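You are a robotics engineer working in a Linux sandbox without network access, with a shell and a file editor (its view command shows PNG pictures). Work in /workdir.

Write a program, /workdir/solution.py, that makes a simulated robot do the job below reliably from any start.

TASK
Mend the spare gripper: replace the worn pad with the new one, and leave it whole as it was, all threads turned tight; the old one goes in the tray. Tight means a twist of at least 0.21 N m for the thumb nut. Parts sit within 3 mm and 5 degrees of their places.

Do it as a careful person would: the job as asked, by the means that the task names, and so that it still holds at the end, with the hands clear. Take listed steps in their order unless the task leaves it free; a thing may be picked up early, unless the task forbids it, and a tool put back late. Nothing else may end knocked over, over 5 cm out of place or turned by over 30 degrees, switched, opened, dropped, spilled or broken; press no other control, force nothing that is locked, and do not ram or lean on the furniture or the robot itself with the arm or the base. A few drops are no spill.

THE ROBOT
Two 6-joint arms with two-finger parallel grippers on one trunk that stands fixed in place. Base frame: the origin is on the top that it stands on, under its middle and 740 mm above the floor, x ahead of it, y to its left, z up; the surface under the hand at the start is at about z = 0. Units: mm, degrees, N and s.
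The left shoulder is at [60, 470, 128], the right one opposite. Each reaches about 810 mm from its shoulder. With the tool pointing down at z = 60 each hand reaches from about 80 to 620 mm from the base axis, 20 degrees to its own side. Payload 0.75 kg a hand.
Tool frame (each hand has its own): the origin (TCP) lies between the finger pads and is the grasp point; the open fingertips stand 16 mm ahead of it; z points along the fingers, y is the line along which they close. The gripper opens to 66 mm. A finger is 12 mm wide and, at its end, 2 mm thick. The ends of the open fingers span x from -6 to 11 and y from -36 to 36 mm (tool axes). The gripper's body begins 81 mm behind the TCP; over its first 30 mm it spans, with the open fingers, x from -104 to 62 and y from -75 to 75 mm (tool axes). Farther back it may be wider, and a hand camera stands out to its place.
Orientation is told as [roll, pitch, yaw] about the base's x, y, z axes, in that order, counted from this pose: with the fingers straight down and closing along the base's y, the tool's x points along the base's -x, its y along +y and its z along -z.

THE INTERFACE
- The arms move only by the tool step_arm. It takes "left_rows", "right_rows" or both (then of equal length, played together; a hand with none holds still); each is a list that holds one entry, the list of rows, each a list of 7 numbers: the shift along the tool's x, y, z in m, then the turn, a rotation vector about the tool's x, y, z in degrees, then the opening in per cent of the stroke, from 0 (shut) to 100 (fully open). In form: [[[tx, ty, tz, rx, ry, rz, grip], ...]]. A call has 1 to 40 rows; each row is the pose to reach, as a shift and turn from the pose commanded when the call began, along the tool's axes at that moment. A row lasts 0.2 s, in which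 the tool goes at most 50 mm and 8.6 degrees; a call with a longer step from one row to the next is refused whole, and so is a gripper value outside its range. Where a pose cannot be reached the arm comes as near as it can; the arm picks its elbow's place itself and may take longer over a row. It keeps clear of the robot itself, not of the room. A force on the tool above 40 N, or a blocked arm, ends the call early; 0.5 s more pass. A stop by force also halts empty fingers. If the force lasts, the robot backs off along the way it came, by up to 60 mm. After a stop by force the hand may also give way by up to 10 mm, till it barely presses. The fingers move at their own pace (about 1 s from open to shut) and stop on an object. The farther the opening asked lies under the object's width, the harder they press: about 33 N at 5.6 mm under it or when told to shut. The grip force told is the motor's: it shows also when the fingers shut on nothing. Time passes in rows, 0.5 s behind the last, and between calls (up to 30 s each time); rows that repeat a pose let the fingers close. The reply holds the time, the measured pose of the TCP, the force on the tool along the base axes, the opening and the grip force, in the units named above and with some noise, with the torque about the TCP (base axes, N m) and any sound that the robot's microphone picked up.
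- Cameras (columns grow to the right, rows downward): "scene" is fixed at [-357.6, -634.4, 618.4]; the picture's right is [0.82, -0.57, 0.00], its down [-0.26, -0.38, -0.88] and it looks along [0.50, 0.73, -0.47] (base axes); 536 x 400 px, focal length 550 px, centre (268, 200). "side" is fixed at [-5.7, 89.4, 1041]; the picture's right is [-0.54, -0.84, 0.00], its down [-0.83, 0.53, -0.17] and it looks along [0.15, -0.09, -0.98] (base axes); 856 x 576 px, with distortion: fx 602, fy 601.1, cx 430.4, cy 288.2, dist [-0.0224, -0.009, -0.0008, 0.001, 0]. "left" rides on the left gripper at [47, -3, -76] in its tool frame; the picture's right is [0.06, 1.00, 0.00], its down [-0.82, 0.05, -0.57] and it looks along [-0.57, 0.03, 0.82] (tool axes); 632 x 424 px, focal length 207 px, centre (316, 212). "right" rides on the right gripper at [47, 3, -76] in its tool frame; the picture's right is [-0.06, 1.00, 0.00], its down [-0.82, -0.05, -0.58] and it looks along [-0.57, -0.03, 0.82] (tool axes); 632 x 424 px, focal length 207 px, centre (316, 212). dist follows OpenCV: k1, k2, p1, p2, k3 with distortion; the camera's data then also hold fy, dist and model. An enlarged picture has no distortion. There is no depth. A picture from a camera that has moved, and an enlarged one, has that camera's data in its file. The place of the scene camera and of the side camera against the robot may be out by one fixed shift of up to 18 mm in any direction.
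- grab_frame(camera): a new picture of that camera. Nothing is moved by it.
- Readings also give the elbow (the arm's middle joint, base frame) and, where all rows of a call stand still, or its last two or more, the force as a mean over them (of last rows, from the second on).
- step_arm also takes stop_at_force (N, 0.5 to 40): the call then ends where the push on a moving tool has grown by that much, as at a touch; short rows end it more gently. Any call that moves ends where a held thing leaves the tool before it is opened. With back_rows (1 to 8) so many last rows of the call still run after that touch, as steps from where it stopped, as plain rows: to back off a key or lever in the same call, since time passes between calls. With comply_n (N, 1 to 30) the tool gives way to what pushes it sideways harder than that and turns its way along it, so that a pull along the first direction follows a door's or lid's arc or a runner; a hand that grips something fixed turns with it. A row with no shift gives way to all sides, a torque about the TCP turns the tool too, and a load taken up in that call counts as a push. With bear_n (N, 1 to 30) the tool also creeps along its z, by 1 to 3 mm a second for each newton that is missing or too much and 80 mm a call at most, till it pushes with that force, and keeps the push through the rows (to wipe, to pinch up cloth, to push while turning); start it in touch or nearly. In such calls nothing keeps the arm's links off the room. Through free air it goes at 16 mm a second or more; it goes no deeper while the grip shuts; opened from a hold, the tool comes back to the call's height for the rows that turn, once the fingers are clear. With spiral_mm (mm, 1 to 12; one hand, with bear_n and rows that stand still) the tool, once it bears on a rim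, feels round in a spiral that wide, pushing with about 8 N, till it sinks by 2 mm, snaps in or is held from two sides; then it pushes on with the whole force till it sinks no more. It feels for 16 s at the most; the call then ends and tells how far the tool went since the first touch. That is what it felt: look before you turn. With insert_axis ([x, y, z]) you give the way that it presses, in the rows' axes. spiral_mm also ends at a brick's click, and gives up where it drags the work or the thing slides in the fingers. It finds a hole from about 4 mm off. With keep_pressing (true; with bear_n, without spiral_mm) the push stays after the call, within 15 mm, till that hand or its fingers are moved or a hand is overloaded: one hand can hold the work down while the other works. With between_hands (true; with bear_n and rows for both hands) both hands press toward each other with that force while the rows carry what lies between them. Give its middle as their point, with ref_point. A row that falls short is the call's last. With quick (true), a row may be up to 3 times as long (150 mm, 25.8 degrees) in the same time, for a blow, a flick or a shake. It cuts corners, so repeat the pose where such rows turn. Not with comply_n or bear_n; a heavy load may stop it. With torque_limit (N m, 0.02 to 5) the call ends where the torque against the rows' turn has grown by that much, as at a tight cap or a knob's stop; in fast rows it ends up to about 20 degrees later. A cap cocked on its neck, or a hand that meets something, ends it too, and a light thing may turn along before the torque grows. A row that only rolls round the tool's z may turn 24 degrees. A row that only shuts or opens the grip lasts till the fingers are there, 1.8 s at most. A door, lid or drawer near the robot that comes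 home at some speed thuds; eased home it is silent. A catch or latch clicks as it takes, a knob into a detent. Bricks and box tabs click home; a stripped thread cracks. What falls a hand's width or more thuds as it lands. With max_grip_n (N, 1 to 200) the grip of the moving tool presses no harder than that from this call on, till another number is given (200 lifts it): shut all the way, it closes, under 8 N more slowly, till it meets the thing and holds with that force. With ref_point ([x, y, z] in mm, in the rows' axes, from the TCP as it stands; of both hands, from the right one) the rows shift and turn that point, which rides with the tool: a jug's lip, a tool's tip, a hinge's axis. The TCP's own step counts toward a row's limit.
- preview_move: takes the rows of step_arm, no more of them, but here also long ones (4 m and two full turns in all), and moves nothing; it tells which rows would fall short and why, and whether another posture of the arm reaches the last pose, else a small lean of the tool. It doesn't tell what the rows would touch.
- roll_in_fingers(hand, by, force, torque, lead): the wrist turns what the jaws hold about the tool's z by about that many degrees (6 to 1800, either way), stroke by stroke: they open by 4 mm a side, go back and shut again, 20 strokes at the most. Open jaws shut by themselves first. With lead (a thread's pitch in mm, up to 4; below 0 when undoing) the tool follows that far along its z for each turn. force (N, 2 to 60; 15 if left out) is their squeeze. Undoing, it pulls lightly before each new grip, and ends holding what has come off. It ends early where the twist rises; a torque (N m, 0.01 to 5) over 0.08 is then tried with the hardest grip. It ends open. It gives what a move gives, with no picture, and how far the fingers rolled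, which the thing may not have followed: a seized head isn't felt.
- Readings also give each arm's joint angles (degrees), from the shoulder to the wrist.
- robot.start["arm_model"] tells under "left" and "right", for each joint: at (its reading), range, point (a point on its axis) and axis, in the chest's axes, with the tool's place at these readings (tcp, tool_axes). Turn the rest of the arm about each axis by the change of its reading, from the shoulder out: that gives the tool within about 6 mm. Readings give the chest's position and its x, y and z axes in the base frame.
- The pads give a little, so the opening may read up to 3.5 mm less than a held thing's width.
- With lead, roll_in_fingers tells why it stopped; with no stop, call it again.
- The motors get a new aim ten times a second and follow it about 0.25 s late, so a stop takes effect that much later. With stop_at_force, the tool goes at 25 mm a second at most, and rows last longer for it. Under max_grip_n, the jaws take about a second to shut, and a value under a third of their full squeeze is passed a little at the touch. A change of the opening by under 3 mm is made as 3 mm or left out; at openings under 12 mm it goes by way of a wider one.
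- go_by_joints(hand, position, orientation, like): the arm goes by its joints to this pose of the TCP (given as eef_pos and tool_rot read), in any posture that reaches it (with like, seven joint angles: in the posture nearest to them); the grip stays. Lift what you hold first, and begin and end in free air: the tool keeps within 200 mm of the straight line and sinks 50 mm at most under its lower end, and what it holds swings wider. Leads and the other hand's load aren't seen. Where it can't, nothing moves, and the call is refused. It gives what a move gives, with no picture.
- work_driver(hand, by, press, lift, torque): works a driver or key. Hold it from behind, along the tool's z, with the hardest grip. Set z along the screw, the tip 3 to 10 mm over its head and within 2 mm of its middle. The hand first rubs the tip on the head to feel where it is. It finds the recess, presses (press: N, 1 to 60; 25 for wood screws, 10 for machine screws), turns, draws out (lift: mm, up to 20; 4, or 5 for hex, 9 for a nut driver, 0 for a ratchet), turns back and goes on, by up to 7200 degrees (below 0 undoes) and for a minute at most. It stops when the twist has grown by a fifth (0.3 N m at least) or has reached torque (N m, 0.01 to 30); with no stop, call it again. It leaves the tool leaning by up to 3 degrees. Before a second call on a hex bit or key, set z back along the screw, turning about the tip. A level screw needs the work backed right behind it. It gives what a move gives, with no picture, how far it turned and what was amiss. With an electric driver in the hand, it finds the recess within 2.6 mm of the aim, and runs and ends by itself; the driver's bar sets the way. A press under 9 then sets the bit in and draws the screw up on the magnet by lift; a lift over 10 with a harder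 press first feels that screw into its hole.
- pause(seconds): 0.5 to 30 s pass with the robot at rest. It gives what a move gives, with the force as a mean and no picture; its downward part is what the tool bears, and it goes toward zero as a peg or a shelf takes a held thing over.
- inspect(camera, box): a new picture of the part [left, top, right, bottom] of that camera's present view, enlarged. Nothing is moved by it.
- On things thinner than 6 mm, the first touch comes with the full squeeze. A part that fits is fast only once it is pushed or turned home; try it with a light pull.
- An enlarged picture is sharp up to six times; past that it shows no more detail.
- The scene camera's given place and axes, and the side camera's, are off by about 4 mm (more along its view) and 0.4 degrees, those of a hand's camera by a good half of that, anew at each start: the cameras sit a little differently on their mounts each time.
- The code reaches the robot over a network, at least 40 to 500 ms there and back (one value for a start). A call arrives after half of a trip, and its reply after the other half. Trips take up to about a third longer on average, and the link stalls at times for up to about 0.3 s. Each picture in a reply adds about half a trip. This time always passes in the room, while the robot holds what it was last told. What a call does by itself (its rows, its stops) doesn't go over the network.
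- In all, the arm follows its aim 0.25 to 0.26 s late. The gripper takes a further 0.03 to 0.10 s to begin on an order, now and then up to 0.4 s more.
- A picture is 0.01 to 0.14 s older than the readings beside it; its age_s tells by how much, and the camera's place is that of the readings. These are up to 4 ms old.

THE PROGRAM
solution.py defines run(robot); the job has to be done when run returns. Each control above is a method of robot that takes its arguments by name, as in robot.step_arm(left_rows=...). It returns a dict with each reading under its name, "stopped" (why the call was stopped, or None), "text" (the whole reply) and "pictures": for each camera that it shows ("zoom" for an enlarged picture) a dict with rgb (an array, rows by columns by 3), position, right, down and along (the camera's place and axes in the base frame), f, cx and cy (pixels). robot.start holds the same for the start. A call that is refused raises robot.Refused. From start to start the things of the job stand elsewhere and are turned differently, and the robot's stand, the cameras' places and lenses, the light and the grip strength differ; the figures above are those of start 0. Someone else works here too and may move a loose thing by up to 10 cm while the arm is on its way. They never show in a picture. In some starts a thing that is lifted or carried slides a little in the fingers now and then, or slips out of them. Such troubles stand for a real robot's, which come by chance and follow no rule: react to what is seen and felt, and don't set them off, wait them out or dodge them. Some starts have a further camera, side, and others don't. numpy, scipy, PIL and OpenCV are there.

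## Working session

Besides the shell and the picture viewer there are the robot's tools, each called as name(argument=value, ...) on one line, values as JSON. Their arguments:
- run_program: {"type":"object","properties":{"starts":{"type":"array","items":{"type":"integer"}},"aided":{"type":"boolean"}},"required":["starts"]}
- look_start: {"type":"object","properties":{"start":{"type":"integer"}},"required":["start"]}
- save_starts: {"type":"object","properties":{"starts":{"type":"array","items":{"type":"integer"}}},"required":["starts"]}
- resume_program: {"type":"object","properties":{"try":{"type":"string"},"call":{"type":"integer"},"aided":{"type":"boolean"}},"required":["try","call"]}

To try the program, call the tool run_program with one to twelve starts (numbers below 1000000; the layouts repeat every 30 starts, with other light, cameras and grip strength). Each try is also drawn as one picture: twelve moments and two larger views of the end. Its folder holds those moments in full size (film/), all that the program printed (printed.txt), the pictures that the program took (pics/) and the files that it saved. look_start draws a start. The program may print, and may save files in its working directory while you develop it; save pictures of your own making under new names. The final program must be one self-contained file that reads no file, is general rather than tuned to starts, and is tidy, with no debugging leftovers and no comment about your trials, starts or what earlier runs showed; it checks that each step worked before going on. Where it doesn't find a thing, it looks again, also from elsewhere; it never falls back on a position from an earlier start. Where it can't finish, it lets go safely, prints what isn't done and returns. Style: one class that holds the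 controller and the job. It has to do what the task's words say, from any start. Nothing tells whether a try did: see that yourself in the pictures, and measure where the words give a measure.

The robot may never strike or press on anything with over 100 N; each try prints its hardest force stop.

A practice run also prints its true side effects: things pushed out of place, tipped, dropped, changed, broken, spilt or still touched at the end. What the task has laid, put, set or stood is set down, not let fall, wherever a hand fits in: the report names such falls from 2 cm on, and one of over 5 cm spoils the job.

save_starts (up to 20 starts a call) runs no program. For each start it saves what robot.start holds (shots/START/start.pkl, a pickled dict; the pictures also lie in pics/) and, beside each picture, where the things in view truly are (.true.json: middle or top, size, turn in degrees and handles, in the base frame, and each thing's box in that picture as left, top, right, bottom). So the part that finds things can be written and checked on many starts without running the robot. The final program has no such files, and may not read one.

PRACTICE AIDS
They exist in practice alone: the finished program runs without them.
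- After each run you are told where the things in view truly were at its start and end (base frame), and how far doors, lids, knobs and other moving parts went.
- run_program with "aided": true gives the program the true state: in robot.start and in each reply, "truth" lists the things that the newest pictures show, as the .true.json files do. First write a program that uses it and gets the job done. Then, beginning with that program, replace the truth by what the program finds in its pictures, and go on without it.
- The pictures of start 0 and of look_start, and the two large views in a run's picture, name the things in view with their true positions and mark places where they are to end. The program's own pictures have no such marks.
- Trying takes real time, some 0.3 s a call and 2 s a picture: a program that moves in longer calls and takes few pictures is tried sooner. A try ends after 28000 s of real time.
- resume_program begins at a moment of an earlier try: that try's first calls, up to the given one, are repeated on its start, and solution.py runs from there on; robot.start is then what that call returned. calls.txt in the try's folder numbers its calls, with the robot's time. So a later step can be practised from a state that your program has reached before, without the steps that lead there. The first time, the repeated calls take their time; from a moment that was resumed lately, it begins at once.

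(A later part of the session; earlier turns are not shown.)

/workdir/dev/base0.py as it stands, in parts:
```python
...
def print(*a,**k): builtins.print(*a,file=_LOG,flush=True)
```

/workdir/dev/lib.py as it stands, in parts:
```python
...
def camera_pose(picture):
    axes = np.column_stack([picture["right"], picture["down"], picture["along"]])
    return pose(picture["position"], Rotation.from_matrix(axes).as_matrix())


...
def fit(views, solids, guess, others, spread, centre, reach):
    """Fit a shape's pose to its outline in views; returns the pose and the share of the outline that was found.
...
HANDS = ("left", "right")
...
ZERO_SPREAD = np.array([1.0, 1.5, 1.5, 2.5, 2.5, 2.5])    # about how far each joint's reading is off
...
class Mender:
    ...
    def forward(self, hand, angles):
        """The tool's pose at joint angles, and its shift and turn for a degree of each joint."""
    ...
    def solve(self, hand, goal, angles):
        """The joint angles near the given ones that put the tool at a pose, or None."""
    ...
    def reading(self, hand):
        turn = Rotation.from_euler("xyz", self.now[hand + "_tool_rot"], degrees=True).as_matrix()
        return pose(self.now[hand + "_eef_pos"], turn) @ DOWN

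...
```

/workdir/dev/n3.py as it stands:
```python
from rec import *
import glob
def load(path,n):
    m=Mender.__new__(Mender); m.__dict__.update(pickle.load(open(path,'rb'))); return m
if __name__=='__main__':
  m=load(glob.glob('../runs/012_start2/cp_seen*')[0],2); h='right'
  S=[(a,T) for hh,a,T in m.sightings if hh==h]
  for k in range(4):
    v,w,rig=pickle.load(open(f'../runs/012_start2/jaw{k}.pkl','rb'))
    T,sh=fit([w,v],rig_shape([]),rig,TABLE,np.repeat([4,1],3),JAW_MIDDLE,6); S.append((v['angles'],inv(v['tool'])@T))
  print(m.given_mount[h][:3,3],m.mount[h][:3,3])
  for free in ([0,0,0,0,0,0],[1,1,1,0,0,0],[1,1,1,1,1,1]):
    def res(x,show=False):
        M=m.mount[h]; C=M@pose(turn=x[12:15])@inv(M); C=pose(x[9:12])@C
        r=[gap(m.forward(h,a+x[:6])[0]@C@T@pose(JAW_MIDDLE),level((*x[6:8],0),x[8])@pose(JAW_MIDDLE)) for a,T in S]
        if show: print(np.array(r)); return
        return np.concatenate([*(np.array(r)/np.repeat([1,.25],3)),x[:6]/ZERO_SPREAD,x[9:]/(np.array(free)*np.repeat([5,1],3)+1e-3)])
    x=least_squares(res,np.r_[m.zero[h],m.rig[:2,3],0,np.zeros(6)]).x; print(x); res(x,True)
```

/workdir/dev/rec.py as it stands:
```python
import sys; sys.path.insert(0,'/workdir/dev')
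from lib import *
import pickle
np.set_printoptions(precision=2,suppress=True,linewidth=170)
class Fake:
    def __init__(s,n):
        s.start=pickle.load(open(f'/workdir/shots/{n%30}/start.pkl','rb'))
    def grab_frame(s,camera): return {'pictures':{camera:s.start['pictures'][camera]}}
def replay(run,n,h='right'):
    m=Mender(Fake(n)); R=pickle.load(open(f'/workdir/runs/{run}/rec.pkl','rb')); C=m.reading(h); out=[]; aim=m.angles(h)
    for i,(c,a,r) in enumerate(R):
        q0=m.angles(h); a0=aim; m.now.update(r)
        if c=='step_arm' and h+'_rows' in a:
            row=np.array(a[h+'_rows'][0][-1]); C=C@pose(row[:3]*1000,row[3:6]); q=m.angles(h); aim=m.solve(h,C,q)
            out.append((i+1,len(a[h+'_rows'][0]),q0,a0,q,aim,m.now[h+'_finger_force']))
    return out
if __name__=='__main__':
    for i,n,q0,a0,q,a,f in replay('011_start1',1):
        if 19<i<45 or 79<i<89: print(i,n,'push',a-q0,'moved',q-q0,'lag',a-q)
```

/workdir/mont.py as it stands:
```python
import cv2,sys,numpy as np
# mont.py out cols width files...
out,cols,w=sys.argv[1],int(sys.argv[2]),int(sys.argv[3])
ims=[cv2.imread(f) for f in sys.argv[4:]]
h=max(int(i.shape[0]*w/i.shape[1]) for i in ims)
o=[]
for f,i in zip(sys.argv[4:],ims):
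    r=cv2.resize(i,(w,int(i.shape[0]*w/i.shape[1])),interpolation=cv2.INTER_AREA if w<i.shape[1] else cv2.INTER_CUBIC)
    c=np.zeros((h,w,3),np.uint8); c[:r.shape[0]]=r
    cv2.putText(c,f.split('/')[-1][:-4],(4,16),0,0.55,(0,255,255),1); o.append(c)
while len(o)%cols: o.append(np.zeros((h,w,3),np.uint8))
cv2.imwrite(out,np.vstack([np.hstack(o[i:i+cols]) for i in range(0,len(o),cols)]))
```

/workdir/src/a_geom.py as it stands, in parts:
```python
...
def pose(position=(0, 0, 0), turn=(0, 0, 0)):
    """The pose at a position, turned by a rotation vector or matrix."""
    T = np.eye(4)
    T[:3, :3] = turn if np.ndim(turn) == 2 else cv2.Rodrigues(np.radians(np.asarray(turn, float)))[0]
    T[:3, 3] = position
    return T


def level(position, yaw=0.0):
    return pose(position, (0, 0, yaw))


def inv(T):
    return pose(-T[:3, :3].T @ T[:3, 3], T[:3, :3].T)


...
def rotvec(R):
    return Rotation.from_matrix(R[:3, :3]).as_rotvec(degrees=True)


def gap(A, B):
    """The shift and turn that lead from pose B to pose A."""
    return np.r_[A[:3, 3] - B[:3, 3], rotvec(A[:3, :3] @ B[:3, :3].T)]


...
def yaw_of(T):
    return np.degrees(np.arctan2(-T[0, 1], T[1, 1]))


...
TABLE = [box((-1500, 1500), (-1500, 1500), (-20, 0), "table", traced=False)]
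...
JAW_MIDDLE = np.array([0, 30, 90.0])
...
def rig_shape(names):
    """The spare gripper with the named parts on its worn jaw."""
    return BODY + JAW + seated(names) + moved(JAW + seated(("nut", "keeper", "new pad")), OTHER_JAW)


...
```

```bash
cd /workdir/dev && ls ../runs/012_start2/pics | head; cat > g4.py <<'E'
from rec import *
import json,glob
for run,n in (('012_start2',2),('011_start1',1),('009_start10',10)):
  try: R=pickle.load(open(f'../runs/{run}/rec.pkl','rb'))
  except Exception as e: print(e); continue
  m=Mender(Fake(n)); print(run,{h:m.given_mount[h][:3,3] for h in HANDS})
  F=sorted(f for f in glob.glob(f'../runs/{run}/pics/*.json') if 'true' not in f and not f.split('/')[-1].startswith('000')); k=0
  for i,(c,a,r) in enumerate(R):
    m.now.update(r)
    if c in('grab_frame','inspect'):
        if k>=len(F): break
        p=json.load(open(F[k])); k+=1; h=a['camera']
        if 'position' not in p: print(p); break
        M=inv(m.reading(h))@camera_pose(p); d=camera_pose(p)[:3,3]-(m.reading(h)@pose((47,3 if h=='right' else -3,-76)))[:3,3]
        print(i,F[k-1][-14:],h,'yaw %.0f'%yaw_of(m.reading(h)),M[:3,3],rotvec(M),'base',d,m.reading(h)[:3,3])
E
python g4.py
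```

```text
000_left.json
000_left.png
000_right.json
000_right.png
000_scene.json
000_scene.png
000_side.json
000_side.png
007_zoom.json
007_zoom.png
012_start2 {'left': array([ 46.78,  -2.7 , -75.62]), 'right': array([ 47.83,   3.27, -76.02])}
5 /007_zoom.json right yaw -0 [ 47.8    3.33 -76.28] [-26.77 -28.48  90.32] base [-0.8   0.33  0.28] [ 219.2 -341.6  328.3]
6 008_right.json right yaw -0 [ 47.8    3.33 -76.38] [-26.77 -28.48  90.32] base [-0.8   0.33  0.38] [ 219.2 -341.6  328.3]
8 010_right.json right yaw -0 [ 48.02   3.18 -76.43] [-26.8  -28.5   90.38] base [-1.02  0.19  0.43] [ 298.8 -181.   339.2]
10 013_right.json right yaw -0 [ 47.81   3.2  -76.4 ] [-26.79 -28.5   90.28] base [-0.81  0.24  0.37] [ 148.4 -202.6  350.1]
13 /016_zoom.json left yaw 0 [ 46.68  -2.82 -75.69] [-27.94 -26.44  83.73] base [ 0.32  0.18 -0.31] [219.6 340.1 329.8]
14 /017_left.json left yaw 0 [ 46.68  -2.82 -75.69] [-27.94 -26.44  83.72] base [ 0.32  0.18 -0.31] [219.6 340.1 329.8]
16 /020_left.json left yaw 1 [ 46.9   -2.67 -75.67] [-28.03 -26.43  83.71] base [ 0.09  0.33 -0.33] [301.9 178.1 333.6]
18 /022_left.json left yaw 2 [ 47.07  -2.75 -75.55] [-27.99 -26.41  83.66] base [-0.08  0.26 -0.45] [146.3 190.4 348.7]
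21 026_right.json right yaw 48 [ 47.18   3.73 -76.35] [-26.83 -28.45  90.25] base [-0.67  0.38  0.32] [257.4 -18.7 194.7]
22 /027_zoom.json right yaw 48 [ 47.18   3.87 -76.46] [-26.85 -28.45  90.24] base [-0.77  0.48  0.42] [257.4 -18.7 194.7]
24 030_right.json right yaw 89 [ 46.54   3.81 -76.12] [-26.95 -28.48  90.35] base [-0.8   0.48  0.07] [275.3 -33.1 138.3]
25 /031_zoom.json right yaw 89 [ 46.64   3.71 -76.11] [-26.95 -28.47  90.35] base [-0.7   0.38  0.07] [275.3 -33.1 138.3]
74 /095_zoom.json right yaw 180 [ 46.32   2.38 -76.05] [-26.95 -28.6   90.33] base [-0.68  0.63  0.02] [ 279.3 -170.8   95.6]
81 104_right.json right yaw 88 [ 46.55   3.6  -76.33] [-26.91 -28.46  90.34] base [-0.58  0.49  0.29] [277.5 -28.6 140.9]
82 /105_zoom.json right yaw 88 [ 46.54   3.7  -76.13] [-26.9  -28.44  90.33] base [-0.68  0.49  0.09] [277.5 -28.6 140.9]
87 /111_zoom.json right yaw 89 [ 46.69   3.48 -76.35] [-26.91 -28.5   90.32] base [-0.48  0.34  0.32] [278.  -25.7 143. ]
89 /113_zoom.json right yaw 90 [ 46.65   3.78 -76.38] [-26.94 -28.47  90.34] base [-0.77  0.37  0.37] [ 298.8 -240.4   92.4]
97 123_right.json right yaw 88 [ 46.32   3.33 -75.98] [-26.89 -28.46  90.36] base [-0.32  0.68 -0.08] [276.4  16.5 137.9]
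98 /124_zoom.json right yaw 88 [ 46.32   3.33 -75.98] [-26.9  -28.46  90.36] base [-0.32  0.68 -0.08] [276.4  16.5 137.9]
109 /136_zoom.json right yaw 89 [ 46.57   3.72 -76.17] [-26.9  -28.47  90.29] base [-0.72  0.46  0.13] [277.7  18.5 140.3]
111 139_right.json right yaw 89 [ 47.03   3.56 -76.65] [-26.92 -28.43  90.33] base [-0.57  0.02  0.64] [ 173.9 -139.3  193.4]
113 /141_zoom.json right yaw 89 [ 46.96   3.7  -76.69] [-26.93 -28.56  90.27] base [-0.71  0.09  0.68] [ 161.6 -185.4  108.3]
121 150_right.json right yaw 89 [ 46.54   3.76 -76.63] [-26.89 -28.52  90.36] base [-0.75  0.52  0.59] [275.6 -16.1 134.2]
122 /151_zoom.json right yaw 89 [ 46.44   3.66 -76.63] [-26.9  -28.54  90.36] base [-0.65  0.62  0.59] [275.6 -16.1 134.2]
123 /152_zoom.json right yaw 89 [ 46.45   3.56 -76.73] [-26.9  -28.56  90.37] base [-0.55  0.62  0.69] [275.6 -16.1 134.2]
124 153_right.json right yaw 89 [ 46.45   3.56 -76.73] [-26.91 -28.56  90.37] base [-0.55  0.62  0.69] [275.6 -16.1 134.2]
127 157_right.json right yaw -91 [ 47.09   1.91 -76.24] [-26.77 -28.63  90.3 ] base [-1.09  0.13  0.23] [277.6   6.3 135.3]
128 /158_zoom.json right yaw -91 [ 47.09   1.91 -76.24] [-26.78 -28.62  90.3 ] base [-1.09  0.13  0.23] [277.6   6.3 135.3]
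129 /159_zoom.json right yaw -91 [ 47.19   1.81 -76.25] [-26.77 -28.61  90.3 ] base [-1.19  0.23  0.23] [277.6   6.3 135.3]
130 160_right.json right yaw -91 [ 47.19   1.81 -76.25] [-26.77 -28.61  90.3 ] base [-1.19  0.23  0.23] [277.6   6.3 135.3]
132 162_right.json right yaw -1 [ 47.82   3.08 -76.55] [-26.79 -28.51  90.26] base [-0.82  0.14  0.53] [266.5 -24.2 128. ]
133 /163_zoom.json right yaw -1 [ 47.72   2.98 -76.54] [-26.79 -28.51  90.26] base [-0.72  0.04  0.53] [266.5 -24.2 128. ]
134 /164_zoom.json right yaw -1 [ 47.71   2.88 -76.63] [-26.79 -28.51  90.27] base [-0.72 -0.06  0.63] [266.5 -24.2 128. ]
135 165_right.json right yaw -1 [ 47.71   2.88 -76.63] [-26.79 -28.51  90.27] base [-0.72 -0.06  0.63] [266.5 -24.2 128. ]
137 168_right.json right yaw 88 [ 46.73   3.52 -76.21] [-26.98 -28.45  90.27] base [-0.52  0.29  0.18] [276.7  30.8 147.5]
138 /169_zoom.json right yaw 88 [ 46.64   3.53 -76.32] [-26.99 -28.46  90.26] base [-0.52  0.39  0.28] [276.7  30.8 147.5]
139 /170_zoom.json right yaw 88 [ 46.64   3.63 -76.32] [-27.   -28.48  90.24] base [-0.62  0.39  0.28] [276.7  30.8 147.5]
140 171_right.json right yaw 88 [ 46.54   3.63 -76.32] [-27.   -28.48  90.24] base [-0.62  0.49  0.28] [276.7  30.8 147.5]
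011_start1 {'left': array([ 46.74,  -2.99, -75.53]), 'right': array([ 46.92,   3.63, -76.18])}
0 /001_left.json left yaw -0 [ 46.74  -2.89 -75.52] [-28.06 -26.55  83.6 ] base [ 0.26  0.12 -0.48] [336.3 108.5 262.8]
1 002_right.json right yaw 0 [ 46.82   3.63 -76.18] [-26.86 -28.7   90.12] base [0.18 0.63 0.17] [ 292.1 -199.5  307.4]
5 /007_zoom.json right yaw 90 [ 46.07   2.98 -76.11] [-26.78 -28.6   90.17] base [0.02 0.92 0.12] [ 260.4 -331.   280.3]
7 009_right.json right yaw 90 [ 45.97   2.65 -76.61] [-26.71 -28.5   90.15] base [0.35 1.04 0.6 ] [ 269.9 -138.   238.9]
8 /010_zoom.json right yaw 90 [ 45.87   2.65 -76.61] [-26.71 -28.52  90.14] base [0.35 1.14 0.6 ] [ 269.9 -138.   238.9]
10 013_right.json right yaw 49 [ 46.47   3.49 -76.18] [-26.83 -28.67  90.17] base [-0.02  0.72  0.17] [240.5 -84.4 198.1]
11 /014_zoom.json right yaw 49 [ 46.39   3.55 -76.18] [-26.85 -28.69  90.16] base [-0.02  0.82  0.17] [240.5 -84.4 198.1]
13 016_right.json right yaw 89 [ 46.07   2.9  -76.49] [-26.76 -28.57  90.18] base [0.11 0.93 0.49] [ 269.4 -134.8  167.6]
14 /017_zoom.json right yaw 89 [ 46.17   3.   -76.49] [-26.76 -28.55  90.18] base [0.01 0.83 0.49] [ 269.4 -134.8  167.6]
16 020_right.json right yaw 89 [ 46.14   2.91 -75.77] [-26.69 -28.47  90.27] base [ 0.11  0.86 -0.23] [ 271.1 -126.7  143.8]
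17 /021_zoom.json right yaw 89 [ 46.14   3.01 -75.68] [-26.69 -28.46  90.27] base [ 0.01  0.86 -0.33] [ 271.1 -126.7  143.8]
56 068_right.json right yaw -151 [ 47.3    1.71 -76.25] [-26.96 -28.35  89.96] base [-0.36  1.28  0.24] [ 272.  -125.5  125. ]
65 080_right.json right yaw -150 [ 47.73   1.78 -76.24] [-26.99 -28.35  89.91] base [0.03 1.43 0.23] [ 271.2 -125.9  125.5]
70 086_right.json right yaw -150 [ 47.29   1.67 -76.24] [-26.96 -28.33  89.93] base [-0.41  1.3   0.23] [ 271.6 -125.8  126.1]
77 096_right.json right yaw -150 [ 47.48   1.69 -76.34] [-26.99 -28.27  89.9 ] base [-0.25  1.38  0.33] [ 271.4 -126.1  126.8]
90 111_right.json right yaw -149 [ 47.35   1.88 -76.37] [-27.   -28.26  89.91] base [-0.27  1.14  0.36] [ 270.5 -126.4  127.8]
97 120_right.json right yaw -148 [ 47.5    1.62 -76.53] [-26.95 -28.35  89.92] base [-0.31  1.44  0.52] [ 271.7 -126.   128.3]
108 133_right.json right yaw -147 [ 47.55   1.81 -76.16] [-27.01 -28.31  89.91] base [-0.18  1.3   0.16] [ 271.8 -125.9  130. ]
115 142_right.json right yaw -147 [ 47.49   2.01 -76.18] [-26.95 -28.36  89.81] base [-0.13  1.1   0.18] [ 272.3 -125.3  130.1]
123 151_right.json right yaw -147 [ 47.55   1.65 -76.5 ] [-26.9  -28.31  90.01] base [-0.29  1.43  0.5 ] [ 271.1 -126.3  131. ]
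132 161_right.json right yaw -146 [ 47.67   1.63 -76.37] [-26.96 -28.43  90.  ] base [-0.23  1.51  0.37] [ 270.7 -126.2  132.8]
142 173_right.json right yaw -145 [ 47.54   2.11 -76.43] [-26.94 -28.35  89.88] base [-0.08  1.04  0.44] [ 271.7 -125.2  134.2]
144 175_right.json right yaw -144 [ 47.67   2.   -76.5 ] [-26.91 -28.37  90.27] base [-0.04  1.2   0.49] [ 272.  -125.7  137.3]
146 177_right.json right yaw -144 [ 47.5    1.94 -76.34] [-26.9  -28.44  90.26] base [-0.21  1.15  0.33] [ 271.7 -125.9  159.3]
147 178_right.json right yaw -144 [ 47.58   2.   -76.44] [-26.88 -28.43  90.27] base [-0.11  1.15  0.43] [ 271.7 -125.9  159.3]
148 /179_zoom.json right yaw -144 [ 47.58   2.   -76.54] [-26.85 -28.42  90.27] base [-0.11  1.15  0.53] [ 271.7 -125.9  159.3]
[Errno 2] No such file or directory: '../runs/009_start10/rec.pkl'
```

```bash
cd /workdir/dev && cat > g5.py <<'E'
from n3 import *
m=load(glob.glob('../runs/012_start2/cp_seen*')[0],2); h='right'
S=[(a,T) for hh,a,T in m.sightings if hh==h]
for k in range(4):
    v,w,rig=pickle.load(open(f'../runs/012_start2/jaw{k}.pkl','rb'))
    T,sh=fit([w,v],rig_shape([]),rig,TABLE,np.repeat([4,1],3),JAW_MIDDLE,6); S.append((v['angles'],inv(v['tool'])@T))
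S=[(m.solve(h,pose((.75,-.35,-.3))@m.forward(h,a)[0]@m.given_mount[h]@inv(pose((47,3,-76),m.given_mount[h][:3,:3])),a),T) for a,T in S]
for free in ([0,0,0,0,0,0],[1,1,0,0,0,0],[1,1,1,0,0,0],[0,0,0,1,1,1]):
    def res(x,show=False):
        M=m.mount[h]; C=M@pose(turn=x[12:15])@inv(M); C=pose(x[9:12])@C
        r=[gap(m.forward(h,a+x[:6])[0]@C@T@pose(JAW_MIDDLE),level((*x[6:8],0),x[8])@pose(JAW_MIDDLE)) for a,T in S]
        if show: print(np.array(r)); return
        return np.concatenate([*(np.array(r)/np.repeat([1,.25],3)),x[:6]/ZERO_SPREAD,x[9:]/(np.array(free)*np.repeat([5,1],3)+1e-3)])
    x=least_squares(res,np.r_[m.zero[h],m.rig[:2,3],0,np.zeros(6)]).x; print(x); res(x,True)
E
python g5.py
```

```text
[ -0.    -0.51  -0.02   1.88  -3.08  -1.19 276.12 -24.15   0.06   0.     0.     0.     0.     0.     0.  ]
[[-0.28  0.64  1.95 -0.36  0.24  0.1 ]
 [-0.09  0.16  0.13 -0.02 -0.23  0.01]
 [-0.23  0.22 -0.28  0.04 -0.06 -0.1 ]
 [-0.03  0.46  0.   -0.18 -0.03 -0.09]
 [ 0.11  0.94 -0.56 -0.06 -0.05  0.07]
 [-0.11  0.14  0.04  0.07 -0.07 -0.08]
 [-0.58 -2.45 -0.45 -0.05  0.18  0.02]
 [ 1.03 -1.39 -0.05  0.02 -0.12 -0.08]
 [ 0.17  1.29 -0.02 -0.01 -0.13  0.16]]
[ -0.    -0.5   -0.03   1.86  -3.07  -0.92 275.72 -24.81  -0.21   1.22   0.11   0.    -0.     0.     0.  ]
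[[-0.38  1.43  1.93 -0.37  0.25  0.1 ]
 [-0.57 -0.18  0.14 -0.03 -0.25  0.01]
 [ 0.12 -0.38 -0.26  0.03 -0.08 -0.1 ]
 [ 0.28 -0.13  0.01 -0.19 -0.04 -0.09]
 [ 0.21  0.34 -0.53 -0.07 -0.07  0.07]
 [ 0.15 -0.46  0.05  0.06 -0.09 -0.08]
 [-0.22 -0.59 -0.44 -0.06  0.17  0.02]
 [ 0.21 -0.7  -0.04  0.01 -0.13 -0.08]
 [ 0.21  0.68 -0.01 -0.02 -0.14  0.15]]
[ -0.    -0.9   -0.35   1.88  -2.39  -0.48 274.72 -26.22  -0.65   1.24   0.23   5.2   -0.     0.     0.  ]
[[-0.53  0.97  0.96 -0.32  0.27  0.12]
 [-0.67 -0.63  0.07  0.   -0.24  0.01]
 [ 0.33 -0.16 -0.32  0.07 -0.08 -0.1 ]
 [ 0.46  0.13 -0.03 -0.15 -0.04 -0.1 ]
 [-0.02  0.26 -0.32 -0.03 -0.07  0.06]
 [ 0.2  -0.22  0.07  0.09 -0.08 -0.08]
 [-0.09 -0.46 -0.29 -0.02  0.17  0.02]
 [ 0.54 -0.31 -0.09  0.05 -0.13 -0.09]
 [-0.22  0.42  0.22  0.02 -0.13  0.16]]
[  0.    -0.53   0.01   1.81  -3.14  -1.23 276.27 -24.21   0.03   0.     0.     0.     0.1    0.03   0.09]
[[-0.33  1.04  2.15 -0.28  0.26  0.09]
 [-0.23  0.13  0.1  -0.02 -0.19  0.01]
 [-0.22  0.04 -0.34 -0.04 -0.06 -0.09]
 [-0.03  0.28 -0.04 -0.26 -0.03 -0.08]
 [ 0.1   0.8  -0.53 -0.13 -0.05  0.06]
 [-0.11 -0.03  0.01 -0.01 -0.07 -0.07]
 [-0.31 -2.18 -0.48  0.06  0.02  0.02]
 [ 0.96 -1.23 -0.04  0.12 -0.11 -0.07]
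 [ 0.16  1.15  0.03 -0.08 -0.12  0.15]]
```

```bash
cd /workdir && cat dev/lay.py summ.py && cat runs/012_start2/printed.txt | head -20; python mont.py /tmp/m.png 3 632 runs/012_start2/pics/{095,111,113,136,139,123}*.png
```

```text
import json,glob,numpy as np,cv2
def truth(s):
    th={}
    for f in glob.glob(f'/workdir/shots/{s}/pics/*.true.json'):
        d=json.load(open(f)); d=d if isinstance(d,list) else d.get('things',d)
        for t in d:
            if 'size' in t and 'centre' in t: th[(t['name'],tuple(t['centre']))]=t
    return list(th.values())
if __name__=='__main__':
    ims=[]
    for s in range(30):
        im=np.full((300,380,3),255,np.uint8); k=0.38
        P=lambda x,y:(int(190-y*k),int(265-x*k))
        def rect(c,sz,yaw,col,fill=1):
            a=np.radians(yaw); R=np.array([[np.cos(a),-np.sin(a)],[np.sin(a),np.cos(a)]])
            pts=np.array([P(*(np.array(c[:2])+R@(np.array(q)*sz[:2]/2))) for q in((1,1),(1,-1),(-1,-1),(-1,1))])
            cv2.fillConvexPoly(im,pts,col) if fill else cv2.polylines(im,[pts],True,col)
        for y in(-470,470): cv2.circle(im,P(60,y),int(590*k),(0,200,0),1); cv2.circle(im,P(60,y),int(80*k),(0,0,0),-1)
        cv2.circle(im,P(0,0),int(52*k),(90,90,90),-1)
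        T=truth(s); n=min([t for t in T if t['name']=='thumb nut'],key=lambda t:t['centre'][1])['centre']
        rect((n[0],n[1]+98),np.array([100,300]),0,(60,60,60)); cv2.circle(im,P(n[0],n[1]+50),4,(0,255,255),-1)
        for t in T:
            col={'new pad':(0,120,255),'tray':(0,0,200),'leaflet':(200,200,200),'work gloves':(150,200,150)}.get(t['name'])
            if col: rect(t['centre'],np.array(t['size']),t['yaw'],col)
            if t['name']=='new pad': a=np.radians(t['yaw']); cv2.line(im,P(*t['centre'][:2]),P(t['centre'][0]+50*np.cos(a),t['centre'][1]+50*np.sin(a)),(255,0,0),1)
        cv2.putText(im,str(s),(4,16),0,.6,(0,0,0),2); cv2.rectangle(im,(0,0),(379,299),(0,0,0)); ims.append(im)
    cv2.imwrite('/tmp/lay.png',np.vstack([np.hstack(ims[i:i+5]) for i in range(0,30,5)]))
import json,glob,pickle,sys,os
for s in range(30):
    if not os.path.exists(f'shots/{s}'): continue
    d=pickle.load(open(f'shots/{s}/start.pkl','rb'))
    th={}
    for f in sorted(glob.glob(f'shots/{s}/pics/*.true.json')):
        for t in json.load(open(f))['things']:
            if 'centre' in t: th[(t['name'],tuple(t['centre']))]=t
    print('---',s,list(d['pictures']),d['left_eef_pos'],d['right_eef_pos'],d['chest position'], d['pictures']['scene']['position'], d['pictures'].get('side',{}).get('position'), d['pictures']['left']['f'],d['pictures']['left']['rgb'].shape)
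    for k in sorted(th): 
        t=th[k]; print('   ',t['name'],t['centre'],t['size'],t['yaw'],t['tilt'])
```

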